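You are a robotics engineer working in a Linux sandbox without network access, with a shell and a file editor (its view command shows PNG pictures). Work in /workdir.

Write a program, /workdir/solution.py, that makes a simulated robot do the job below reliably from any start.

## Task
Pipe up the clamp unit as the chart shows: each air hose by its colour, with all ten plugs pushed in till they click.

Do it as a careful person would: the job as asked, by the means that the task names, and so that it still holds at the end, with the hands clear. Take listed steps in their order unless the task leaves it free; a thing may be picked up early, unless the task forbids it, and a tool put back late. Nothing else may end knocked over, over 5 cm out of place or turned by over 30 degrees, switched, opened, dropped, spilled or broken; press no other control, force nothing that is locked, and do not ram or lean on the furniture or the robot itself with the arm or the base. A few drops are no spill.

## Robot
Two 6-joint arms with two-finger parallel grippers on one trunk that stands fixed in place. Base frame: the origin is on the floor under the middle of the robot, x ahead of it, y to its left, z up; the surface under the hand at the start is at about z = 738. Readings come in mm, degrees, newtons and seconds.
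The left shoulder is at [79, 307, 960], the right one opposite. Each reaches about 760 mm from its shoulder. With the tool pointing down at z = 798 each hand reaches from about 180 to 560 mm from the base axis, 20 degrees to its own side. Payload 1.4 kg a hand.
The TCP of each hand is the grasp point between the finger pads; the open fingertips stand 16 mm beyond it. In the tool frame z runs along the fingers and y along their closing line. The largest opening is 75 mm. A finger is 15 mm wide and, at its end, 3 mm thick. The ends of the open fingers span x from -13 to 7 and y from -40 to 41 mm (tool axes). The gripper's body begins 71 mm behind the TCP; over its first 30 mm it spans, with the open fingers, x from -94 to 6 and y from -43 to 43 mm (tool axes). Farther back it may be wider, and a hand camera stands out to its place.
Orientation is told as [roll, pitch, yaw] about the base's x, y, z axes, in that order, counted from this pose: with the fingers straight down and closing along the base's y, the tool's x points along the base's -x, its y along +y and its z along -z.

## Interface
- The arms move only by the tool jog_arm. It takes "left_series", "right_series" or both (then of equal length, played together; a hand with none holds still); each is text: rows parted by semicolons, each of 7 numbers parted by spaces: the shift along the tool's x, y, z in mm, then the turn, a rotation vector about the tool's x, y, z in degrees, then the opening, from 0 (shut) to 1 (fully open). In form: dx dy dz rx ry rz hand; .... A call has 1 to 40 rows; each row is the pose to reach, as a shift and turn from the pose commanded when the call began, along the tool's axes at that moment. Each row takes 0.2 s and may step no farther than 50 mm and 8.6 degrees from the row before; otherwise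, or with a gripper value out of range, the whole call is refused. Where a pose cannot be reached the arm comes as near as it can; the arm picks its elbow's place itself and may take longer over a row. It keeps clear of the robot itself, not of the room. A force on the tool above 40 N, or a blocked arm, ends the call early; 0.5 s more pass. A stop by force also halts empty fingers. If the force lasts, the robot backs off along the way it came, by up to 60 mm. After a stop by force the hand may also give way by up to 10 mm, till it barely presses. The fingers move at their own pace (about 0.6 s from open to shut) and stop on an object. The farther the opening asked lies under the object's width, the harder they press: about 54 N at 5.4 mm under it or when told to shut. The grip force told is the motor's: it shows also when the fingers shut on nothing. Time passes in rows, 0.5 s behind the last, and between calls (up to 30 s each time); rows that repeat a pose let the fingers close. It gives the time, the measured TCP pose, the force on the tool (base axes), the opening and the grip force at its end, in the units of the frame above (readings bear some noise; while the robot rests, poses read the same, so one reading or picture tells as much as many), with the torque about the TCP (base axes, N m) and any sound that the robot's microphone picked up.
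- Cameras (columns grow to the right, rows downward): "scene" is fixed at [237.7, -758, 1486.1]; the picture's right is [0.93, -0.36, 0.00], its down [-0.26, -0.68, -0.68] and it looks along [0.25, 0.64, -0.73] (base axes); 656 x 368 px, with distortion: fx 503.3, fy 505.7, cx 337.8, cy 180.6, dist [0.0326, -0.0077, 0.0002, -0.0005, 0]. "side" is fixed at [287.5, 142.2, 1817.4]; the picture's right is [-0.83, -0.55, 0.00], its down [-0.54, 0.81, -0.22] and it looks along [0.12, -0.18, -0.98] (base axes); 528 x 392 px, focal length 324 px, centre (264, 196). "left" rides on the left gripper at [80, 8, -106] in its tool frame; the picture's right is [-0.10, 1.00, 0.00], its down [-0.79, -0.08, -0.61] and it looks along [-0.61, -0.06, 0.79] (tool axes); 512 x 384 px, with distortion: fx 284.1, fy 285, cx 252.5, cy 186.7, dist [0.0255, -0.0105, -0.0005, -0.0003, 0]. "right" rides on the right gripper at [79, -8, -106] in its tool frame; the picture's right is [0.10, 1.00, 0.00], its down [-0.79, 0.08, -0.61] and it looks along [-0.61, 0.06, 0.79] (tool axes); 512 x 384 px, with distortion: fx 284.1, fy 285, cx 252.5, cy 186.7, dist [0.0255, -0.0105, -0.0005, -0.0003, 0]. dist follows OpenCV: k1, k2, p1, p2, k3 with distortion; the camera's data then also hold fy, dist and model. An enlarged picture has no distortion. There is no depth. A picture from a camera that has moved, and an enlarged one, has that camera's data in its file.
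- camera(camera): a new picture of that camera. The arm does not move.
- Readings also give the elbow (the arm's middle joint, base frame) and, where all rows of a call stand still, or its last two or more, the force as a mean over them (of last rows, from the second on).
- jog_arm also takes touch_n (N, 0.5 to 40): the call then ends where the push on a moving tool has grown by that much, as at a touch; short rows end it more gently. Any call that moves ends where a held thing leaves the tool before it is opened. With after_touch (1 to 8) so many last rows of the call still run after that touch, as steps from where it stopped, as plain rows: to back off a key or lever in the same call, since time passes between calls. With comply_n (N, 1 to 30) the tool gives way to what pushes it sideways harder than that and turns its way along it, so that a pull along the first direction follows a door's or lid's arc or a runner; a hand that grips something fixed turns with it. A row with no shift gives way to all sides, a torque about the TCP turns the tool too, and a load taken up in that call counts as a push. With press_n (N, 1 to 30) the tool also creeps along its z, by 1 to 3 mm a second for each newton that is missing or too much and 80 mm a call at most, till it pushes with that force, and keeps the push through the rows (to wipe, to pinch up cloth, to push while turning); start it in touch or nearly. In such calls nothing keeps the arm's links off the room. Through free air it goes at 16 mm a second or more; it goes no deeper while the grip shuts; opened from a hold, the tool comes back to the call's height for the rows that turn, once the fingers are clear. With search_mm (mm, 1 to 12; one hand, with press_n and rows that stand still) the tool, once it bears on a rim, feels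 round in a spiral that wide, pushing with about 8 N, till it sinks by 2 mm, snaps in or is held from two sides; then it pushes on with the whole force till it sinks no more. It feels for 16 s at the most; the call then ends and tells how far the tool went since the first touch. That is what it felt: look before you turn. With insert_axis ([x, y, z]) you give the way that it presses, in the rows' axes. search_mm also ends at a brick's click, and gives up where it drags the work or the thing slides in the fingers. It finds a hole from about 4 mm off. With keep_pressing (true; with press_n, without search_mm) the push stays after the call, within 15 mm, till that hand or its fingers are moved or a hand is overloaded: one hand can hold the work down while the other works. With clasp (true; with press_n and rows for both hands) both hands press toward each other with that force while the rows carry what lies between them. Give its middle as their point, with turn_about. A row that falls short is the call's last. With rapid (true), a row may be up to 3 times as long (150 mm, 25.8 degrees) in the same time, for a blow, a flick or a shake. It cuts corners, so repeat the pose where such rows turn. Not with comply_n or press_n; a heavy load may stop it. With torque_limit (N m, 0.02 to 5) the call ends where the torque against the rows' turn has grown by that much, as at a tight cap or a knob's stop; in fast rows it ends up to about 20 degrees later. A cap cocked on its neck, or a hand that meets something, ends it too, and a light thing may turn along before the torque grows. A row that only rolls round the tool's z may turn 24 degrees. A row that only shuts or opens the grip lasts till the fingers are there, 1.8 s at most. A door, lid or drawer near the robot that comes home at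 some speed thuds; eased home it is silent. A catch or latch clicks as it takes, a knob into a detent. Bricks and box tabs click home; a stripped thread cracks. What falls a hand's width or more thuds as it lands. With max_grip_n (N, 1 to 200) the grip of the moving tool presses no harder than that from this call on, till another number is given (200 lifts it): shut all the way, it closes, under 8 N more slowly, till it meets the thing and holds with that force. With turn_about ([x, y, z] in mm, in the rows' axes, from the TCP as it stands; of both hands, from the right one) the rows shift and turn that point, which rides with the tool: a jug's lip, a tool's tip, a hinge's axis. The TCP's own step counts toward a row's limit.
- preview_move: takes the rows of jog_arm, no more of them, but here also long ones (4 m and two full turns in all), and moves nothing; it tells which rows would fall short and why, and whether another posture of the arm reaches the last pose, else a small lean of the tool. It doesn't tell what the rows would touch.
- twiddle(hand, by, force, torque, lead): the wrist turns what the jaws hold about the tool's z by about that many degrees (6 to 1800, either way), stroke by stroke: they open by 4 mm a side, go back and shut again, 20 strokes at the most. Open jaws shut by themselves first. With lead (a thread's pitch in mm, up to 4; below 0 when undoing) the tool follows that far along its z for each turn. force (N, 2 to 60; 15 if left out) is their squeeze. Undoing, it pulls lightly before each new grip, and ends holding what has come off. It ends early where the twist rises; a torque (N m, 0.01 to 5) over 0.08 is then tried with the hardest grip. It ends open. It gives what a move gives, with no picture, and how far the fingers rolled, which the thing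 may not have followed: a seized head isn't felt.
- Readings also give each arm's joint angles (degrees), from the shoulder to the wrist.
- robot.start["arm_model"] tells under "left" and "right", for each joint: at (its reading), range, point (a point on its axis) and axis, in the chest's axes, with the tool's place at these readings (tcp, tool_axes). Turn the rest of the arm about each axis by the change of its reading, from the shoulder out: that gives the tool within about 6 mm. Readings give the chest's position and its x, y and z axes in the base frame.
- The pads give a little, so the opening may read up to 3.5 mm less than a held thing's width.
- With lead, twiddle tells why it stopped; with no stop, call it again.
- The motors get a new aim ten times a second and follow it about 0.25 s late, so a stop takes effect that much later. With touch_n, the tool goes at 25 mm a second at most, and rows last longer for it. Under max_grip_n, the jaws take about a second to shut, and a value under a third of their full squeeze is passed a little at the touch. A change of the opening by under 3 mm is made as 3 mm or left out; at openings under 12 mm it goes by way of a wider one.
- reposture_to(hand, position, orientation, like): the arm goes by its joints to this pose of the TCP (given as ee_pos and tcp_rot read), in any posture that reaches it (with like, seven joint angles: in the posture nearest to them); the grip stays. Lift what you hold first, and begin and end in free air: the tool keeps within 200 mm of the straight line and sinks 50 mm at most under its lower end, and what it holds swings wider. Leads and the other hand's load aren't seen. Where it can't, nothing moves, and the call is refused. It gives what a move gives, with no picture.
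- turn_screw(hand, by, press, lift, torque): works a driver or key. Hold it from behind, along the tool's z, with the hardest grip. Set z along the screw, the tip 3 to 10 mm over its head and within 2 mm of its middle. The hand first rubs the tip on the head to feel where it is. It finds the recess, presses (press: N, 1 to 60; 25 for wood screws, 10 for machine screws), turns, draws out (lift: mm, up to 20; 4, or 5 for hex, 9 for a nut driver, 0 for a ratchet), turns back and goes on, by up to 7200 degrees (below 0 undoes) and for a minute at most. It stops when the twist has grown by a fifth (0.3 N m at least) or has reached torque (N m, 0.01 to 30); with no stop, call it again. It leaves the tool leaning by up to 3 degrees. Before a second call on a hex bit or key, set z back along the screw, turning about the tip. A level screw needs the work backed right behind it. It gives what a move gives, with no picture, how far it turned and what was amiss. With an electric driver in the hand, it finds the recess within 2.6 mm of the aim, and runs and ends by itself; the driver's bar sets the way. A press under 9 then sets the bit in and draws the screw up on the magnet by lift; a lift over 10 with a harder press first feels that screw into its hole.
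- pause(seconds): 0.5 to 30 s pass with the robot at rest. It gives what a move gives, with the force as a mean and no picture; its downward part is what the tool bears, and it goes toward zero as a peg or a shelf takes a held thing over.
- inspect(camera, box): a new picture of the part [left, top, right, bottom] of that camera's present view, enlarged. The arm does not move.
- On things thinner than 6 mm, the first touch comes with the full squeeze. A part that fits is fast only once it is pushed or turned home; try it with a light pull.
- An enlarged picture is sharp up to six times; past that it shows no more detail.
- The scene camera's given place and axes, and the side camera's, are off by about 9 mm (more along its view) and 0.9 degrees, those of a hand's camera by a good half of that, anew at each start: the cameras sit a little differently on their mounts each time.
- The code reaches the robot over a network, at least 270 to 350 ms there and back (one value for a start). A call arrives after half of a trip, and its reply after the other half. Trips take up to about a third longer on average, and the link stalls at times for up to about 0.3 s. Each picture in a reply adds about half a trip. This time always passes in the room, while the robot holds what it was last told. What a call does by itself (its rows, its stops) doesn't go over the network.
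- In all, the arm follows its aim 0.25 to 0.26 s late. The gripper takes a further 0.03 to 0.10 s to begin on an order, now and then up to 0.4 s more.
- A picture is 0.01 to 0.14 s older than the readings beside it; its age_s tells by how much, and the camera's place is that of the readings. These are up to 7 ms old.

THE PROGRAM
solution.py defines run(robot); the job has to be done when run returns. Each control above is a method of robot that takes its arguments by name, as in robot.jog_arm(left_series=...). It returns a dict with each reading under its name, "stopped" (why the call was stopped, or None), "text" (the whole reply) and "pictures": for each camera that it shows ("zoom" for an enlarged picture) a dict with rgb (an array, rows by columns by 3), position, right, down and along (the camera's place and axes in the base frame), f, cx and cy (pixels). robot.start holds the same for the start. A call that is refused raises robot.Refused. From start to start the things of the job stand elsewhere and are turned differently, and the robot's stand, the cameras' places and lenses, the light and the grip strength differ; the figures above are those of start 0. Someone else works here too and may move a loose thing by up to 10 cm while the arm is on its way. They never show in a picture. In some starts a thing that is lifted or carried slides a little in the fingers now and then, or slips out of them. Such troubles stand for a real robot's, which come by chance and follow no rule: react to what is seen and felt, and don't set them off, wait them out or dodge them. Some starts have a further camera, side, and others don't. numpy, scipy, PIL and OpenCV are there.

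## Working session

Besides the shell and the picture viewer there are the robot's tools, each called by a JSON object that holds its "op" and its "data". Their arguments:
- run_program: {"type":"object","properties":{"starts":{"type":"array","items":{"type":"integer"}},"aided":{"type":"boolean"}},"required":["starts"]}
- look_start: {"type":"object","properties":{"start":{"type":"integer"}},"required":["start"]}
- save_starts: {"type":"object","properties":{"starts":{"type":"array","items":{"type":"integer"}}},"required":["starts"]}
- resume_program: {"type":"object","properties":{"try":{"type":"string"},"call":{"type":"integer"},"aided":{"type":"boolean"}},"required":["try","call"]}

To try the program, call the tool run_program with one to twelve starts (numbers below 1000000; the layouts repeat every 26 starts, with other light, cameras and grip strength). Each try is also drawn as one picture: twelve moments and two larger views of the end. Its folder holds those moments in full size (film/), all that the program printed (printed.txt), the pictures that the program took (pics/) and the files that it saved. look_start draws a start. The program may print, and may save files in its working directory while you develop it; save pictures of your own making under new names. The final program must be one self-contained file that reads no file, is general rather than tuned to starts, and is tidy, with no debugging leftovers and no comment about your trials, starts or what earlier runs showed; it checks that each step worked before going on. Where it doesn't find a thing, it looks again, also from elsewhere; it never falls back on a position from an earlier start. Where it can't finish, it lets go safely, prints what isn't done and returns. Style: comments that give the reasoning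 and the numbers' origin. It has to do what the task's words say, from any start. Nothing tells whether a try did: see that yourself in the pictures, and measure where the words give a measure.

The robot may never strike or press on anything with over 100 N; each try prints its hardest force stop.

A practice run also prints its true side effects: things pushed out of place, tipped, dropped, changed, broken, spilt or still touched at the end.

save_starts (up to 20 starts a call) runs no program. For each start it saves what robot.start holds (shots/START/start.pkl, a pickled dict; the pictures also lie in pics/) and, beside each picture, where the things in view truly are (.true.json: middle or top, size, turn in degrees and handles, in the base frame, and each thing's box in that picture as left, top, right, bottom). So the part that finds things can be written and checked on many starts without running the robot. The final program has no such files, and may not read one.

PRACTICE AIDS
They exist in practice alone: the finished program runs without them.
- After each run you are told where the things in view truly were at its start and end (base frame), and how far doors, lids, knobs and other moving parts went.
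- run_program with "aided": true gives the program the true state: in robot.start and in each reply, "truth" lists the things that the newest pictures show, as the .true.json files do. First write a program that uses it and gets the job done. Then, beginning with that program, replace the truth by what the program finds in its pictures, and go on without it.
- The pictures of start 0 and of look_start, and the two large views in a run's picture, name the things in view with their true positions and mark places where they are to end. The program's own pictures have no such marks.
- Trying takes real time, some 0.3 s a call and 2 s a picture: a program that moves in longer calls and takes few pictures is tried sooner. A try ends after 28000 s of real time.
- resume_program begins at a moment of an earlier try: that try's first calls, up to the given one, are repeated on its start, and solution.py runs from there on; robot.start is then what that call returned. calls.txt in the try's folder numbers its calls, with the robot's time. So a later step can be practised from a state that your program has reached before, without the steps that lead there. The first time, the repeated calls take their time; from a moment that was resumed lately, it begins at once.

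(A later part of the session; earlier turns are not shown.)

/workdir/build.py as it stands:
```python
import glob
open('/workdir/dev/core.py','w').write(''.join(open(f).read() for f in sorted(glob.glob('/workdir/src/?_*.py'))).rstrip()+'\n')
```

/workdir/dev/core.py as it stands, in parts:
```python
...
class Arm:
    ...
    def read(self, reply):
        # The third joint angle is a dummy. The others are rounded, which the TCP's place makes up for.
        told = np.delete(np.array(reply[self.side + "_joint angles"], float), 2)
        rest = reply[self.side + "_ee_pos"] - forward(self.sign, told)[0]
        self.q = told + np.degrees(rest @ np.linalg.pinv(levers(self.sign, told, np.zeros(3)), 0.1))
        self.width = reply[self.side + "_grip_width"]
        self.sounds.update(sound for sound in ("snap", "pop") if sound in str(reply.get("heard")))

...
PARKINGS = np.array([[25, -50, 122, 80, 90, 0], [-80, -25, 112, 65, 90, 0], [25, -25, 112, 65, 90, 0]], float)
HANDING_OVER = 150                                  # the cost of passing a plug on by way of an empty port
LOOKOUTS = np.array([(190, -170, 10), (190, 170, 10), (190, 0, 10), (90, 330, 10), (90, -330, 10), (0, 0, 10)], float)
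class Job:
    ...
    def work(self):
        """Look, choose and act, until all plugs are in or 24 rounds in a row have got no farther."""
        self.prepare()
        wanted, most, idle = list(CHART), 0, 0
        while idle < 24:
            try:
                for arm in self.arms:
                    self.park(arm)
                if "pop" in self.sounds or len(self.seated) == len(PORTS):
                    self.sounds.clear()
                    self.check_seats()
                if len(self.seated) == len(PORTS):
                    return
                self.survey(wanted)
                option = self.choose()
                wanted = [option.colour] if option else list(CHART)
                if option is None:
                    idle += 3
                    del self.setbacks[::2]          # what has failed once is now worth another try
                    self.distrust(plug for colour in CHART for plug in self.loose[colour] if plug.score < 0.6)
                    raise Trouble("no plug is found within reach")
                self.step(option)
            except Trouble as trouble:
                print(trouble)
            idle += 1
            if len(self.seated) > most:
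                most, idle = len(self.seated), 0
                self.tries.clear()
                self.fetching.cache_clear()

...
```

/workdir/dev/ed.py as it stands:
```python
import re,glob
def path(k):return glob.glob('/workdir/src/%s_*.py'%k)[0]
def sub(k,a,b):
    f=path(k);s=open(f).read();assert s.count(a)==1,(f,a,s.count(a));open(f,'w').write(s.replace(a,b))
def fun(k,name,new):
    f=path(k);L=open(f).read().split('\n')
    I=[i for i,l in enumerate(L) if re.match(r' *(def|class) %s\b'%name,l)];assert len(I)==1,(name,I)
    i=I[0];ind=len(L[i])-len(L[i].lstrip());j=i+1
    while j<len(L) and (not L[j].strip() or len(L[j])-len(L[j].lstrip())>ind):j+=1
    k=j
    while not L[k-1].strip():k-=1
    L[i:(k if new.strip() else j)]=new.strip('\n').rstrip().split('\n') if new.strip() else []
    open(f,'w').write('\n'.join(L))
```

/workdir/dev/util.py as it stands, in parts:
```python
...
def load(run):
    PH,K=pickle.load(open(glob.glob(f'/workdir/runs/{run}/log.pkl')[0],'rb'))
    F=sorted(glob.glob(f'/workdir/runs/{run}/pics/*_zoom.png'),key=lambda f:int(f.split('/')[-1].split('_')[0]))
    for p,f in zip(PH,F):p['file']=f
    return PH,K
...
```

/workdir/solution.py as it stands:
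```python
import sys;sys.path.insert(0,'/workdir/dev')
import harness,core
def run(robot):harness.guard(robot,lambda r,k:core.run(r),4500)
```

```bash
cd /workdir; sed -n 480,905p src/h_job.py
```

```text
                    least, best = cost + step.cost, step
        return best

    def fetch(self, rake):
        arm = rake.arm
        self.park(self.arms[arm is self.arms[0]])
        arm.opening = 0
        self.go(arm, rake.q[0])
        # Some 2 N keep the fingertips on the table, however the soft arm hangs.
        stroke = rake.q[1:-1] + push_lead(arm, rake.q[1:-1], GRIP_POINT, -2 * UP)
        if not (arm.move(stroke[:1], 0.2) and arm.move([*stroke[1:], rake.q[-1]], 0.25)):
            raise Trouble("the %s arm was stopped while it drew the %s hose" % (arm.side, rake.colour))

    def look_closely(self, arm, plug):
        """Measure a loose plug anew with the hand's camera. If it is gone, look round for it."""
        found = self.measure(arm, plug)
        if found.score < 0.48:
            if not port_of(plug):
                self.loose[plug.colour].remove(plug)
                self.blanks.append(plug.p)
                self.scan(arm, [plug.colour], plug.p, 260)
                self.bend(plug.colour)
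            raise Trouble("the %s plug is not seen where it was" % plug.colour)
        moved = norm(found.at(HOSE_END) - plug.at(HOSE_END)) > 15
        plug.p, plug.R, plug.score = found.p, found.R, found.score
        if moved or self.anchor(plug.colour):
            self.bend(plug.colour)

    def approach(self, grasp):
        """Bring the open hand near the plug. Gives the grasp as planned anew from there."""
        arm, plug = grasp.arm, grasp.plug
        self.park(self.arms[arm is self.arms[0]])
        arm.opening = grasp.opening
        for _ in range(3):
            self.go(arm, grasp.above)
            self.look_closely(arm, plug)
            grasp = Grasp(self.obstacles(arm, plug), plug, grasp.holds, grasp.port, arm.q)
            if grasp.cost > IMPOSSIBLE:
                raise Trouble("the %s plug cannot be taken as it lies" % plug.colour)
            arm.opening = grasp.opening
            if abs(grasp.above - arm.q).max() < 12 and arm.distance(grasp.above) < 14:
                break
        arm.move([grasp.q + 0.4 * (grasp.above - grasp.q)], 0.15)
        return grasp

    def take(self, grasp):
        """Steer the fingers round the plug, or round the hose behind it, by eye, and shut them."""
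        arm, plug, axes = grasp.arm, grasp.plug, grasp.arm.model.tool(grasp.q)[1]
        pinch = grip_height(grasp.hold) > NECK
        # The depth between the pads matters most; across them, the fingers centre the plug.
        gauges = block_diag((axes @ grasp.hold.R).T / np.c_[[1.5, 3, 2 if grasp.port else 4]], np.eye(3) / 3)
        for tries in range(8):
            self.look_closely(arm, plug)
            p, R = arm.pose()
            if lies_flat(plug):
                plug.R = frame_round(plug.axis * [1, 1, 0], plug.R[:, 0])
            spot = (plug.at(grip_height(grasp.hold)) - p) @ R
            miss = np.r_[R @ (spot - grasp.spot), turn_vector(axes @ R.T)]
            flees = norm(plug.p - grasp.place) > 12                     # the hand pushes it along: now or never
            if abs(gauges[:3] @ miss).max() < (3 if flees else 1 + tries / 4):
                break
            if flees or norm(miss[:3]) > 35 or tries == 7:
                raise Trouble("the fingers do not get round the %s plug" % plug.colour)
            if abs(spot[1]) > 6.5 or tries == 3:    # a finger would come down on it or sticks: line up from outside
                miss[:3] += 14 * way_out(axes)
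            arm.steer(grasp.spot, miss, gauges)
        # Fingers that stand on the table have to follow it down as they shut. A hose is not to be crushed.
        lead = push_lead(arm, arm.q, GRIP_POINT, -1.5 * UP) * (grasp.grounded or pinch and lies_flat(plug))
        arm.grip(0, lead, max_grip_n=20 if pinch else 200)
        self.held, self.blanks = grasp.hold, []
        if pinch and arm.width < 1.5:
            raise Trouble("the fingers have missed the %s hose" % plug.colour)
        if not pinch:
            self.check_hold(arm)

    def peeling(self, arm, q):
        """Postures on the arc that lifts a hose from q on, until it hangs free or, if begun, passes over the arches."""
        obstacles = self.obstacles(arm)
        p, R = arm.model.tool(q)
        along = R @ self.held.axis * [1, 1, 0]
        if self.anchor(self.held.colour):
            return [obstacles.nearly(p + on * along + up * UP, R, self.strain) for on, up in ((10, 50), (100, 140))]
        tip = np.zeros(3)
        if norm(along) < 0.3:                       # from an upright plug the hose might fall on the hand or the unit
            along, tip = heading(0), 55 * unit(np.cross(UP, R[:, 2]))
        return [obstacles.nearly(p + on * along + up * UP, turn(share * tip) @ R)
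                for on, up, share in ((5, 80, 0), (45, 190, 0.5), (110, 300, 1))]

    def lay_down(self, arm, q):
        """Bring the held end of a hose down to this posture, so that the hose comes to lie straight."""
        held, way = self.held, self.peeling(arm, q)[::-1]
        self.go(arm, way[0], plug_balls(held), self.strain, 0.4)
        if not arm.move([*way[1:], q], 0.3) or arm.pose()[0][2] > arm.model.tool(q)[0][2] + 30:
            raise Trouble("the %s hose could not be laid down" % held.colour)
        plug = held.out_of(*arm.pose())
        self.loose[held.colour] = [Plug(held.colour, plug.p, plug.R)]

    def put_down(self, grasp, targets):
        """Lay the hose in hand at the best of the targets that the arm gets to, or else back where it was taken."""
        arm = grasp.arm
        for _ in range(3):
            cost, q = laying(self.obstacles(arm, grasp.plug), grasp, self.held, *targets)
            if cost > IMPOSSIBLE:
                break
            try:
                return self.lay_down(arm, q)
            except Caught:
                raise
            except Trouble as trouble:
                print(trouble)
                plug = self.held.out_of(*arm.model.tool(q))
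                self.setbacks += 2 * [(arm, plug.p, plug.R[:, 0])]
        return self.lay_down(arm, grasp.q + 0.1 * (grasp.above - grasp.q))

    def pull_out(self, arm):
        """Draw the held plug out of the port in which it may stand, no harder than it takes."""
        if port_of(self.held.out_of(*arm.pose())):
            self.lift(arm, 45)
        for k, force in enumerate(range(10, 35, 4)):
            if not port_of(self.held.out_of(*arm.pose())):
                return
            self.press(arm, -force, 0.4 * (-1) ** k)
        self.press(arm, 0)
        raise Caught("the %s plug sticks in its port" % self.held.colour)

    def raise_hose(self, arm, high):
        """Lift what has been taken: a little, or clear of all other hoses."""
        colour, stood = self.held.colour, port_of(self.held.out_of(*arm.pose()))
        self.pull_out(arm)
        self.loose[colour] = []
        self.bend(colour)
        if stood and self.anchor(colour):           # any higher, and the hose would be drawn taut
            return
        way = self.peeling(arm, arm.q)
        for part in (way[:1], way[1:])[:1 + high]:  # held fast, the hand pulls with a newton for some 6 mm
            if not arm.move(part, 0.3) or arm.distance(part[-1]) > 33:
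                raise Caught("the %s hose does not come up" % colour)
        if arm.width < 1.5:
            raise Trouble("the fingers have lost the %s hose" % colour)

    def strain(self, places, axes):
        """A cost for tool poses on the way, which keeps a begun hose slack and a hanging one clear of the unit."""
        hold = self.held
        plugs, directions, anchor = places + axes @ hold.p, axes @ hold.axis, self.anchor(hold.colour)
        cost = 30 * np.minimum(0, directions[..., 2]) ** 2
        if anchor:
            way = seated_plug(hold.colour, anchor).at(HOSE_END + 30) - plugs - (HOSE_END + 30) * directions
            apart = angle_between(np.cross(directions, -axes[..., 2]), np.cross(directions, way))
            return cost + np.maximum(0, norm(way) - 180) ** 2 / 50 + np.maximum(0, berth(hold) + 15 - apart) ** 2 / 50
        end = plugs + hanging_end(directions)       # from an upright plug it might swing round to any side
        over = np.maximum(0, UNIT_EDGE - end[..., 0])
        return (cost + np.maximum(0, 25 - angle_between(directions, UP)) / 2
                + (over ** 2 + np.maximum(0, 10 + np.minimum(over, 70) - end[..., 2]) ** 2) / 500)

    def lifting(self, places, axes):
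        """A cost for tool poses that take the weight off the hose's free end."""
        end = places + axes @ self.held.p + hanging_end(axes @ self.held.axis)
        return np.maximum(0, 100 + end[..., 2]) ** 2 / 300

    def lift(self, arm, height):
        p, R = arm.pose()
        q = arm.model.joints(p + height * UP, R)
        if not in_range(q, 1):                      # at the end of its reach the shoulder alone has to do
            q = arm.q + np.eye(6)[1] * height / arm.sweeps(GRIP_POINT)[1, 2]
        arm.move([q], 0.25)

    def check_hold(self, arm, ahead=0.0):
        """Measure the plug in the fingers anew. Gives the picture, which also shows that many mm ahead of its tip."""
        def prior(p, axis):
            return np.concatenate([(p - held.p) / [4, 2, 4], (axis - held.axis) / [0.2, 0.04, 0.2]], -1)

        held = self.held
        if not 12 < arm.width < 19:
            raise Trouble("the fingers do not hold the %s plug: they are %.1f mm apart" % (held.colour, arm.width))
        view = arm.photo(held.out_of(*arm.pose()).at(-4 - ahead / 2), 48 + ahead)
        found = refit(view.moved(arm.model.camera_place, arm.model.camera_axes), held, prior)
        if found.score > min(0.55, max(0.4, held.score - 0.1)):         # else a hose hangs in front of the camera
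            self.held = found
        return view

    # ----- Setting it in -----

    def choose_side(self, grasp, extra_cost):
        """Which of the SIDES of the port the hand is to lie on, for the plug as it is held."""
        held, port = self.held, grasp.port
        obstacles = self.obstacles(grasp.arm, seated_plug(held.colour, port))
        wound = winding(obstacles, held, (grasp.place, grasp.axis, grasp.side), (port_top(port), UP, SIDES))
        cost = np.where(wound < IMPOSSIBLE, setting(obstacles, held, port) + wound + extra_cost, np.inf)
        if np.isinf(cost.min()) or ((FINGER_CORNERS - held.p) @ held.axis).min() < COLLAR:
            raise Trouble("the %s plug cannot be set in as it is held" % held.colour)
        return cost.argmin()

    def carry(self, arm, port, side):
        """Bring the held plug over the port."""
        held = self.held
        over, arm.load = over_port(arm, held, port, side), np.zeros(6)
        self.go(arm, over, plug_balls(held), self.strain if self.anchor(held.colour) else self.lifting, 0.35)
        if arm.distance(over) > 30:
            raise Trouble("the %s hose holds the hand back" % held.colour)

    def land(self, arm, port, side, way):
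        """Bring the first plug of a hose over the port, and in passing set the free end down that way from it.

        Each hose has a curl of its own. If that takes the end to where it is hard to get at, aim off and try again."""
        held, colour, foot = self.held, self.held.colour, port_top(port) * [1, 1, 0]
        obstacles, over = self.obstacles(arm, seated_plug(colour, port)), over_port(arm, held, port, side)
        _, places, _, crowded, costs = self.once_begun(colour, port).lanes(colour, other_port(colour, port))
        goal, aim, way_back = foot + LANDING * way, way, []
        for _ in range(3):
            # The end has to bear on the table before the plug is turned upright, or the hose would swing round.
            low = leaning(obstacles, held, foot + 135 * aim - 135 * UP, aim, over)
            high = leaning(obstacles, held, foot + (LANDING - 20) * aim + 10 * UP, aim, low)
            self.loose[colour] = []
            for q, extra_cost in (*way_back, (high, self.strain), (low, self.lifting)):
                self.go(arm, q, plug_balls(held), extra_cost, 0.35)
            self.loose[colour] = [landed_plug(colour, port, goal)]
            self.carry(arm, port, side)
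            end = next(filter(None, (spot_end(eye.photo(goal, 450), colour, port) for eye in self.watchers)), None)
            if end is None:
                return
            got, wanted = ((costs - crowded)[norm(places - place).argmin()] for place in (end.p, goal))
            astray = angle_between((places - foot) * [1, 1, 0], (end.p - foot) * [1, 1, 0]).min() > 8
            miss = bearing(end.p - foot, way) * (astray or got > wanted + 400)
            aim, way_back = turn(-np.clip(0.8 * miss, -45, 45) * UP) @ aim, [(low, None), (high, None)]
            if abs(miss) < 12 or angle_between(aim, way) > 60 or aim[0] < 0:        # never towards the robot
                return

    def sight_port(self, arm, port):
        """Measure plug and port in one picture. Gives the way from the tip to the port's mouth."""
        gap = self.held.out_of(*arm.pose()).at(TIP)[2] - PORT_TOP
        view = self.check_hold(arm, max(gap + 14, 4))
        mouth, found = find_port(view, self.mouth)
        if found > 0.5:                             # along the line of sight, a sound calibration beats a picture
            sight, offset = unit(mouth - view.p), mouth - port_top(port)
            across = offset - offset @ sight * sight
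            self.mouth = port_top(port) + (across if norm(across) < 5 else offset) * [1, 1, 0.5]
        return (mouth if found > 0.35 else self.mouth) - self.held.out_of(*arm.pose()).at(TIP)

    def aim(self, arm, port, offset):
        """Steer the arc on which the shoulder lowers the tip through the port's mouth, with the plug upright.

        Gives the shoulder's turn that puts the tip 3 mm deep."""
        last = np.zeros(5)
        for tries in range(9):
            miss = self.sight_port(arm, port) + offset
            miss = np.r_[miss, np.degrees(np.cross(arm.pose()[1] @ self.held.axis, UP))]
            fall = arm.sweeps(self.held.at(TIP))[1]
            off_arc = np.eye(6) - np.outer(fall / fall[2], np.eye(6)[2])
            gauges = np.vstack([off_arc[:2] / 0.6, off_arc[3:5] / 1.5, np.eye(6)[2] / 5])
            errors = norm((gauges[:4] @ miss).reshape(2, 2)) / [1, 1.3]
            if errors.max() < 1 + (tries / 6) ** 2 and -20 < miss[2] < -1:
                return (miss[2] - 3) / fall[2]
            if tries > 2 and norm(miss[:3] + 6 * UP) > 14:
                break
            change = miss + 6 * fall / fall[2]
            overshot = gauges @ change @ last < -0.4 * last @ last      # a joint has swung through its play
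            short = arm.steer(self.held.at(TIP), change * (0.6 if overshot else 1), gauges)
            arm.load = np.clip(arm.load + short - np.clip(short, -0.5, 0.5), -MOST_LOAD, MOST_LOAD)
            last = gauges @ change
        raise Trouble("something keeps the %s plug from port %s" % (self.held.colour, port))

    def enter(self, arm, port, side):
        """Set the nipple into the port. One joint alone lowers it, whose arc friction cannot bend."""
        self.check_hold(arm)
        self.mouth = port_top(port)
        for ahead, aside in ((0, 0), (0, 0), (1.3, 0), (-1.3, 0), (0, 1), (0, -1), (2.5, 0), (-2.5, 0)):
            hover = arm.model.joints(*tool_for(self.held, self.mouth + (9 - TIP) * UP, UP, side))
            if not in_range(hover, 0.5) or abs(hover - arm.q).max() > 30:
                raise Trouble("port %s is out of reach for the %s plug as it is held" % (port, self.held.colour))
            arm.move([hover], 0.15)
            drop = self.aim(arm, port, ahead * side + aside * np.cross(UP, side) - 0.7 * UP)
            arm.creep(np.eye(6)[1] * drop, free=False)
            for force in (4, 8):                    # the mouth is a funnel, some 2 mm wide and deep
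                self.press(arm, force)
                miss = self.sight_port(arm, port)
                if miss[2] > 2 and norm(miss[:2]) < 4:
                    return
                if miss[2] < 0.5 or norm(miss[:2]) > 2.5:
                    break
        raise Trouble("the %s plug did not find port %s" % (self.held.colour, port))

    def press(self, arm, force, rock=0.0):
        """Bear down on the plug with this force, as straight as the room allows, and rock it sideways (in N m)."""
        for askance in np.linspace(0, 0.34, 18):
            lead, room = bear_down(arm, arm.q, self.held, force, askance)
            if room > 7:
                break
        _, R, _, axes = forward(arm.sign, arm.q)
        sway = rock * np.clip(room / 14, 0, 1) * axes @ unit(R[:, 2] * [1, 1, 0]) / STIFFNESS
        commands = arm.q + lead + np.outer(np.linspace(-1, 1, 7 if rock else 4), sway)
        excess = overreach(arm, arm.q, commands).max()
        if excess > 1.4 or room < -2:
            return False
        if excess < 1:
            return arm.play(arm.spaced(commands, 0.4))
        return arm.play(arm.spaced([commands[-2], arm.q + 0.8 * lead / excess]))    # too short to count as blocked

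    def push(self, arm, port):
        """Push ever harder until the plug snaps in, then ease off so that the arm does not spring.

        Friction in the wrist can hold the plug askew, so that it binds: a stubborn one is rocked."""
        self.sounds.discard("snap")
        refusals = 0
        for k, force in enumerate((8, 12, 16, 19, 21, 23, 25, 27, 29, 31, 34)):
            refusals += not self.press(arm, force, 0.4 * (-1) ** k * (force > 20))
            if "snap" in self.sounds or refusals == 3:
                break
        if force < 20:                              # the latch takes up to 3 mm before the plug is home
            self.press(arm, 19)
        for share in (0.35, 0.1, 0):
            self.press(arm, share * force)
        depth = self.sight_port(arm, port)[2]       # 13 mm when it is home
        if depth < (9.5 if "snap" in self.sounds else 12):
            raise Trouble("the %s plug did not click in port %s" % (self.held.colour, port))

    def lodge(self, arm, port):
        """Set a plug that only waits here deep enough to stay upright, yet short of the latch, which begins at 7 mm."""
        for force in (6, 8, 10, 12):
            if self.sight_port(arm, port)[2] > 5.5:
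                break
            self.press(arm, force)
        self.press(arm, 0)

    def set_in(self, grasp):
        """Take the held plug to its port and push it home, from another side if need be."""
        arm, colour, port = grasp.arm, grasp.colour, grasp.port
        extra_cost, ways = (0, None) if self.anchor(colour) else self.landings(colour, port)
        self.choose_side(grasp, extra_cost)         # a hold that is of no use is best given up before the lift
        self.raise_hose(arm, high=ways is not None)
        for _ in range(3):
            self.check_hold(arm)
            k = self.choose_side(grasp, extra_cost)
            try:
                if ways is None or self.loose[colour]:
                    self.carry(arm, port, SIDES[k])
                else:
                    self.land(arm, port, SIDES[k], ways[k])
                self.enter(arm, port, SIDES[k])
                if port in CHART[colour]:
                    self.push(arm, port)
                    self.seated.add(port)
                else:
                    self.lodge(arm, port)
                return
            except Trouble as trouble:
                self.setbacks.append((arm, port_top(port), SIDES[k]))
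                if isinstance(trouble, Caught):
                    raise
                print(trouble)
                self.pull_out(arm)
        raise Trouble("the %s plug does not go into port %s" % (colour, port))

    def let_go(self, arm):
        """Open the fingers and draw them off the plug."""
        arm.load = np.zeros(6)
        arm.grip(max(arm.opening, arm.width + 15))
        p, R = arm.pose()
        ways = unit(np.array([-R[:, 2] + 0.3 * UP, way_out(R), UP]))
        q = arm.model.joints(p + 45 * ways, np.tile(R, (3, 1, 1)))
        cost = self.obstacles(arm).unease(q, OPENING) + [0, 10, 40]
        if np.isfinite(cost.min()):
            arm.move([q[cost.argmin()]], 0.3)

    def handle(self, grasp, targets=None):
        """Take a hose and set its plug in. If it has no port to go to, or fails to, lay it down for a better start."""
        arm, colour, attempt = grasp.arm, grasp.colour, (grasp.arm, grasp.place, grasp.side)
        try:
            grasp = self.approach(grasp)
            self.take(grasp)
            if grasp.port:
                self.set_in(grasp)
            else:
                self.raise_hose(arm, high=True)
                self.put_down(grasp, targets)
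        except Trouble as trouble:
            print(trouble)
            self.setbacks.append(attempt)
            lifted = self.held and arm.width > 1.5 and grasp.plug not in self.loose[colour]
            if lifted and grasp.port and not isinstance(trouble, Caught):
                self.loose[colour] = []
                self.put_down(grasp, self.targets(colour))
        finally:
            if self.held and port_of(self.held.out_of(*arm.pose())):
                self.note(self.held.out_of(*arm.pose()))
            self.held = None
            self.bend(colour)
            self.let_go(arm)

    def step(self, option):
        colour = option.colour
        self.tries[type(option), colour] += 1
        if isinstance(option, Grasp):
            print("taking the %s hose to port %s with the %s arm" % (colour, option.port, option.arm.side))
            self.handle(option)
        elif isinstance(option, Shift):
            print("shifting the %s hose with the %s arm" % (colour, option.arm.side))
            self.handle(option.grasp, option.targets)
        elif isinstance(option, Rake):
            print("drawing the %s hose nearer with the %s arm" % (colour, option.arm.side))
            self.setbacks.append((option.arm, option.place, option.side))   # counts if the hose stays put
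            self.distrust(self.loose[colour])
            self.fetch(option)
        else:
            print("beginning the %s hose afresh" % colour)
            self.restarts.append(self.anchor(colour))
            self.strike_off(colour, self.anchor(colour))

    def strike_off(self, colour, port):
        """From now on this plug counts as a loose one that stands in its port."""
        self.seated.remove(port)
        self.loose[colour].append(seated_plug(colour, port))
        self.tries.clear()

    def check_seats(self):
        """Strike off each port that a fixed camera sees empty, or whose plug it sees standing high."""
        for colour in CHART:
            for port in self.seated & set(CHART[colour]):
                views = [watcher.photo(port_top(port) + 10 * UP, 70) for watcher in self.watchers if watcher.marks_seen]
                if any(is_open(view, port) for view in views) or stands_high(views, seated_plug(colour, port)):
                    print("the %s plug has come out of port %s" % (colour, port))
                    self.strike_off(colour, port)

    def work(self):
        """Look, choose and act, until all plugs are in or 24 rounds in a row have got no farther."""
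        self.prepare()
        wanted, most, idle = list(CHART), 0, 0
```

```bash
cd /workdir; sed -n 140,240p src/e_arm.py; cat dev/harness.py
```

```text
        return self.model.tool(self.q)

    def distance(self, q):
        """How far the hand is from where it would be in this posture."""
        return norm(self.pose()[0] - self.model.tool(q)[0])

    def series(self, commands):
        p0, R0 = forward(self.sign, self.command)[:2]
        p, R = forward(self.sign, np.array(commands))[:2]
        rows = np.c_[(p - p0) @ R0, turn_vector(R0.T @ R), np.full(len(p), self.opening / FULL_OPENING)]
        return {self.side + "_series": "; ".join(" ".join("%.3f" % value for value in row) for row in rows)}

    def play(self, commands, **options):
        """Send one row for each set of joint angles. False if the robot cut them short."""
        for first in range(0, len(commands), 40):
            part = commands[first:first + 40]
            try:
                reply = self.robot.jog_arm(**self.series(part), **options)
            except self.robot.Refused:
                return False
            self.read(reply)
            self.command = part[-1]
            if reply["stopped"] or "out of reach" in reply["text"]:
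                self.resync()
                return False
        return True

    def spaced(self, waypoints, pace=1.0):
        """Rows through the waypoints, each within the 50 mm and 8.6 degrees that a row may take."""
        rows, last = [], self.command
        for q in waypoints:
            p, R = forward(self.sign, np.linspace(last, q, 11))[:2]
            steps = max(norm(np.diff(p, axis=0)).max() / 45,
                        norm(turn_vector(R[1:] @ R[:-1].transpose(0, 2, 1))).max() / 8)
            rows += list(np.linspace(last, q, int(10 * steps / pace) + 2)[1:])
            last = q
        return rows

    def lead(self, way=0.0):
        """The leads that turn the joints this way (-1 or 1), or leave them to their friction (0)."""
        return self.load + self.leads.mean(0) + way * (self.leads[1] - self.leads[0]) / 2

    def move(self, waypoints, pace=1.0):
        """Go through joint waypoints, and wait three rows for the joints to come to rest."""
        commands, last = [], self.q
        for q in waypoints:
            lead = self.lead(0.9 * np.clip((q - last) / 0.3, -1, 1))
            commands += [last + 0.05 * (q - last) + lead, q + lead]
            last = q
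        done = self.play(self.spaced(commands, pace) + 3 * commands[-1:])
        if done and self.distance(last) > 20:       # held back, or the command is not where it is thought to be
            self.resync()
        return done

    def creep(self, turns, free=True):
        """Turn some joints by a little. One that has less than RUN_UP to go first backs off upwards.

        Gives what each joint has fallen short by."""
        downwards = np.where(levers(self.sign, self.q, np.zeros(3))[:, 2] > 1, -1, 1)
        short = (abs(turns) < RUN_UP) & (turns != 0)
        way = np.where(short, downwards, np.sign(turns))
        goal = self.q + turns
        start = np.where(short, goal - way * RUN_UP, self.q)
        back = 2 * [start + self.lead(-way * short)]
        forth = list(np.linspace(start, goal, 4) + self.lead(way))
        if self.play(self.spaced(back + forth) + 3 * forth[-1:]) and free:
            self.leads += 0.4 * np.clip(goal - self.q, -0.5, 0.5) * [way < 0, way > 0]
            self.leads = np.clip(self.leads, LEADS - 0.6, LEADS + 0.6)
        return goal - self.q

    def sweeps(self, point):
        """For a degree of each joint: the shift of this point of the tool, then its turn, in the unit's frame."""
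        axes = forward(self.sign, self.q)[3]
        return np.c_[np.radians(levers(self.sign, self.q, point)) @ self.model.axes, axes @ self.model.axes]

    def steer(self, point, change, gauges):
        """Shift and turn the tool about a point of it, using those few joints that will leave the least error.

        Each row of gauges is a direction of change divided by the error that can be borne in it."""
        effect, wanted = self.sweeps(point) @ gauges.T, gauges @ change
        options = []
        for used in itertools.product((0, 1), repeat=6):
            part = effect * np.c_[list(used)]
            turns = np.linalg.solve(part @ part.T + 0.01 * np.eye(6), part @ wanted) * used
            error = np.sum((turns @ part - wanted) ** 2) + np.sum((SCATTER[:, None] * part) ** 2) + 0.01 * turns @ turns
            options.append((error, turns))
        return self.creep(min(options[1:], key=lambda option: option[0])[1])

    def grip(self, opening, lead=0.0, **options):
        self.opening = opening
        return self.play(self.spaced(5 * [self.q + lead + self.lead(np.clip(4 * lead, -1, 1))]), **options)

    def photo(self, target=None, span=None):
        self.camera.p, self.camera.R = self.model.camera(self.q)
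        return self.camera.photo(target, span)


"""Wraps the robot: logs calls, pictures and truth for offline work."""
import pickle,time,traceback,sys,numpy as np,copy,cv2
import core
from core import *
from dog import dog
np.set_printoptions(precision=1,suppress=True,linewidth=200)
PH=[];CALLS=[];STATE={'t':0,'n':0,'truth':None,'tag':'','job':None}
LOG=open('trace.txt','w',buffering=1)
def log(*a):print('%3d %5.0f'%(STATE['n'],STATE['t']),*a,file=LOG)
def both(*a):log('##',*a)
core.print=both
class Wrap:
    def __init__(s,r):
        s.r=r;s.start=dict(r.start);s.Refused=r.Refused
        if STATE.get('noside'):s.start['pictures']={k:v for k,v in r.start['pictures'].items() if k!='side'}
    def __getattr__(s,n):
        f=getattr(s.r,n)
        def g(**k):
            if time.time()>STATE['end']:raise KeyboardInterrupt('time is up')
            STATE['n']+=1
            try:o=f(**k)
            except s.r.Refused as e:both('  !REFUSED',n,str(e)[:200]);raise
            STATE['t']=o.get('time_s',STATE['t'])
            STATE['last']=o
            if o.get('pictures'):STATE['truth']=o.get('truth')
            x={a:b for a,b in o.items() if (a in('stopped','heard') or 'out of reach' in a) and b}
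            if x:(log if x=={'heard':'snap'} else both)('  !call %d %s'%(STATE['n'],n),str(x)[:260])
            return o
        return g
def caller():
    f=sys._getframe(2);n=[]
    while f and len(n)<3:
        if f.f_code.co_filename.endswith('core.py') and f.f_code.co_name!='photo':n.append(f.f_code.co_name)
        f=f.f_back
    return '<'.join(n)
def hook(obj,name):
    def deco(g):
        f=getattr(obj,name)
        setattr(obj,name,lambda *a,**k:g(f,*a,**k))
    return deco
@hook(core.Camera,'photo')
def _(f,cam,*a,**k):
    v=f(cam,*a,**k);d=dict(view=View(None,v.f,v.centre,v.p,v.R),side=cam.name,truth=STATE['truth'],call=STATE['n'],t=STATE['t'],tag=STATE['tag'] or caller(),fits=[])
    for arm in STATE['job'].arms:
        if arm.side==cam.name:d.update(q=arm.q.copy(),cmd=arm.command.copy(),tool=arm.pose(),x=arm.model.x.copy(),width=arm.width,force=arm.force)
    PH.append(d);return v
@hook(core.Job,'__init__')
def _(f,job,*a):STATE['job']=job;f(job,*a)
@hook(core,'fine_fit')
def _(f,view,plug,*a,**k):
    o=f(view,plug,*a,**k);PH[-1]['fits'].append(('plug',view.p,view.R,o.p.copy(),o.R.copy(),o.score,o.colour));return o
@hook(core,'find_port')
def _(f,view,e,*a):
    o=f(view,e,*a);PH[-1]['fits'].append(('port',view.p,view.R,o[0],np.eye(3),o[1],''));STATE['found']=o[1];return o
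def tilt(p):return 'p%s tilt %.0f az %.0f s%.2f'%(p.p,angle_between(p.axis,UP),np.degrees(np.arctan2(-p.axis[1],-p.axis[0])),p.score)
@hook(core.Job,'check_hold')
def _(f,job,arm,*a):
    o=f(job,arm,*a);h=job.held;log('   hold #%d'%(len(PH)-1),(h.at(GRIP_HEIGHT)-GRIP_POINT)@frame_round(h.axis,-UP),'slant %.1f y %.1f s%.2f w%.1f'%(np.degrees(np.arctan2(-h.axis[0],-h.axis[2])),np.degrees(h.axis[1]),h.score,arm.width));return o
@hook(core.Job,'sight_port')
def _(f,job,arm,port,*a):
    o=f(job,arm,port,*a);p,R=arm.pose();w=job.held.out_of(p,R);m=o+w.at(TIP);B=frame_round(UP,R[:,2])
    log('   port',(m-port_top(port))@B,'f%.2f TIP'%STATE['found'],(w.at(TIP)-m)@B,'lean',np.degrees(w.axis@B)[:2],'F',arm.force@arm.model.axes@B);return o
@hook(core,'measure')
def _(f,view,*a,**k):
    n=len(PH[-1]['fits']);o=f(view,*a,**k)
    if o:PH[-1]['fits'][n:]=[('plug',view.p,view.R,o.p.copy(),o.R.copy(),o.score,o.colour)]
    return o
@hook(core,'stands_high')
def _(f,view,plug):
    o=f(view,plug);x=max(PH[-1]['fits'],key=lambda x:x[5],default=None);x and log('   seat',plug.colour,o,[((x[3]-plug.p).round(1).tolist(),round(x[5],2))]);return o
@hook(core.Job,'go')
def _(f,job,arm,*a,**k):
    o=f(job,arm,*a,**k)
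    if sys._getframe(2).f_code.co_name in('carry','land'):snap(job,'carry')
    return o
@hook(core.Job,'let_go')
def _(f,job,*a):
    snap(job,'letgo');return f(job,*a)
@hook(core.Job,'look_closely')
def _(f,job,arm,plug,*a):
    o=f(job,arm,plug,*a);log('   look #%d'%(len(PH)-1),tilt(plug),'in tool',(lambda h:(h.at(GRIP_HEIGHT)-GRIP_POINT)@frame_round(h.axis,-UP))(plug.into(*arm.pose())));return o
@hook(core.Arm,'read')
def _(f,arm,reply):f(arm,reply);arm.force=np.array(reply[arm.side+'_wrist_force'],float)
@hook(core.Arm,'play')
def _(f,arm,c,*a,**k):
    o=f(arm,c,*a,**k);CALLS.append(dict(n=STATE['n'],side=arm.side,cmd=np.array(c),q=arm.q.copy(),F=arm.force,tag=caller()))
    return o
@hook(core.Job,'press')
def _(f,job,arm,force,*a):
    o=f(job,arm,force,*a);w=job.held.out_of(*arm.pose());log('   press %.0f'%force,o,'F',arm.force,'tip z %.1f lean %.1f'%(w.at(TIP)[2]-PORT_TOP,angle_between(w.axis,UP)));return o
@hook(core.Job,'take')
def _(f,job,*a):
    snap(job,'take');return f(job,*a)
@hook(core.Arm,'creep')
def _(f,arm,t,*a,**k):
    q=arm.q+t;o=f(arm,t,*a,**k);log('   creep',t,'err',arm.pose()[0]-arm.model.tool(q)[0]);return o
@hook(core.Arm,'move')
def _(f,arm,w,*a,**k):
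    o=f(arm,w,*a,**k);log('   move',caller(),len(w),arm.side[0],arm.q.round(),arm.pose()[0].round(),'err',arm.pose()[0]-arm.model.tool(w[-1])[0]);return o
@hook(core.Job,'survey')
def _(f,job,cs,*a,**k):
    f(job,cs,*a,**k)
    for c in cs:log(' survey',c,[tilt(p) for p in job.loose[c]])
@hook(core.Job,'choose')
def _(f,job,*a):
    snap(job,'choose');STATE.setdefault('jobs',[]).append(freeze(job));o=f(job,*a);g=getattr(o,'grasp',o)
    hasattr(g,'q') and log(' choose cost %.0f/%.0f op %.0f'%(o.cost,g.cost,getattr(g,'opening',0)),getattr(g,'spot',''),g.q.reshape(-1,6)[:2][-1].round(),g.place.round(),getattr(g,'hold',None) and 'sl %.0f h %.0f'%(np.degrees(np.arctan2(-g.hold.axis[0],-g.hold.axis[2])),grip_height(g.hold)),{k:v for k,v in job.burdens.items() if v});return o
@hook(core.Job,'raise_hose')
def _(f,job,*a,**k):
    f(job,*a,**k);snap(job,'raised')
az=lambda v:np.degrees(np.arctan2(v[1],v[0]))
@hook(core.Job,'carry')
def _(f,job,arm,port,side):
    o=f(job,arm,port,side);l=sys._getframe(2).f_locals.get('aim')
    log(' carried',port,'side %.0f'%az(side),l is not None and 'aim %.0f'%az(l));return o
@hook(core,'spot_end')
def _(f,view,c,port):
    o=f(view,c,port)
    if STATE['job'].held:log(' end seen',o and '%.0f'%az(o.p-port_top(port)),'#%d'%(len(PH)-1))
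    return o
@hook(core.Job,'lay_down')
def _(f,job,arm,q):
    log(' lay',tilt(job.held.out_of(*arm.model.tool(q))));return f(job,arm,q)
def snap(job,tag):
    if job.watchers and STATE.get('film',1):STATE['tag']='film '+tag;job.watchers[0].photo(np.array([110,0,60.]),480);STATE['tag']=''
def freeze(job):
    d={k:copy.deepcopy(v) for k,v in job.__dict__.items() if k not in('robot','arms','watchers','workers','setbacks')};d['setbacks']=[]
    d['n']=STATE['n'];d['armstate']=[(a.side,a.q.copy(),a in getattr(job,'workers',[])) for a in job.arms];return d
def guard(robot,f,sec):
    dog(sec+150);STATE['end']=time.time()+sec;t0=time.process_time();t1=time.time();keep={}
    try:f(Wrap(robot),keep)
    except BaseException:both(traceback.format_exc()[-900:] if time.time()<STATE['end'] else 'TIME UP');print(traceback.format_exc()[-80:].strip())
    job=STATE['job']
    for a in job.arms:
        keep[a.side]=a.model;a.model.sightings=[(s[0],None,*s[2:4]) for s in a.model.sightings]
    keep['jobs']=STATE.get('jobs',[])+[freeze(job)];keep['calls']=CALLS
    for p in PH:p['view'].rgb=None
    pickle.dump((PH,keep),open('log.pkl','wb'))
    print('seated %d sim %.0f cpu %.0f real %.0f pics %d'%(len(job.seated),STATE['t'],time.process_time()-t0,time.time()-t1,len(PH)))

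def revive(robot,run,call):
    ph,K=pickle.load(open('/workdir/runs/%s/log.pkl'%run,'rb'))
    STATE['n']=call;robot.start.setdefault('pictures',{});job=core.Job(robot)
    d=[j for j in K['jobs'] if j['n']<=call+1][-1]
    job.__dict__.update({k:v for k,v in d.items() if k not in('sounds','n','armstate')})
    for a in job.arms:
        a.model=K[a.side]
        if a.width<20:a.opening=0
    job.workers=[a for a,x in zip(job.arms,d['armstate']) if x[2]]
    for name in('scene','side'):
        v=[p['view'] for p in ph if p['side']==name and 'pose_watchers' not in p['tag']]
        if v:c=core.Camera(robot,name);c.p,c.R=v[-1].p,v[-1].R;job.watchers.append(c)
    return job
```

```bash
cd /workdir/dev; cat > e.py <<'EOF'
from ed import *
sub('e','''        self.width = reply[self.side + "_grip_width"]
''','''        self.width, self.time = reply[self.side + "_grip_width"], reply["time_s"]
''')
sub('h','''HANDING_OVER = 150  ''','''PATIENCE = 3600                                     # seconds: about three times what ten plugs need without a hitch
HANDING_OVER = 150  ''')
sub('h','''        """Look, choose and act, until all plugs are in or 24 rounds in a row have got no farther."""
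''','''        """Look, choose and act until all plugs are in, 24 rounds in a row have got no farther, or time is up."""
''')
sub('h','''        while idle < 24:
''','''        while idle < 24 and max(arm.time for arm in self.arms) < PATIENCE:
''')
EOF
python3 e.py; cd ..; python3 build.py; awk 'length>120' dev/core.py; grep -n "\.time\b" dev/core.py; cp solution.py dev/stub.py; cp dev/core.py solution.py; python3 -c "import solution"; grep -n "open(\|import " solution.py | head -20; python3 - <<'EOF'
import pickle,glob
f=sorted(glob.glob('/workdir/shots/*/start.pkl'))[0]
s=pickle.load(open(f,'rb'));print(s['time_s'],type(s['time_s']))
EOF
grep -c "time_s" runs/051_start615/calls.txt; head -5 runs/051_start615/calls.txt; mkdir -p v/src052; cp src/* v/src052/
```

```text
830:        self.width, self.time = reply[self.side + "_grip_width"], reply["time_s"]
2518:        while idle < 24 and max(arm.time for arm in self.arms) < PATIENCE:
10:import collections
11:import contextlib
12:import copy
13:import functools
14:import itertools
16:import cv2
17:import numpy as np
18:from scipy.linalg import block_diag
19:from scipy.optimize import least_squares
20:from scipy.spatial.transform import Rotation
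661:def is_open(view, port):
1835:    def seen_open(self, port):
1836:        return any(is_open(watcher.photo(port_top(port), 70), port) for watcher in self.watchers[:1])
1841:            return Plug(plug.colour, plug.p, plug.R, 1.0 - self.seen_open(port_of(plug)))
2510:                if any(is_open(view, port) for view in views) or stands_high(views, seated_plug(colour, port)):
0.0 <class 'float'>
0
1 0.9 s reposture_to
2 2.0 s reposture_to
3 3.1 s reposture_to
4 6.0 s jog_arm
5 7.2 s reposture_to
```

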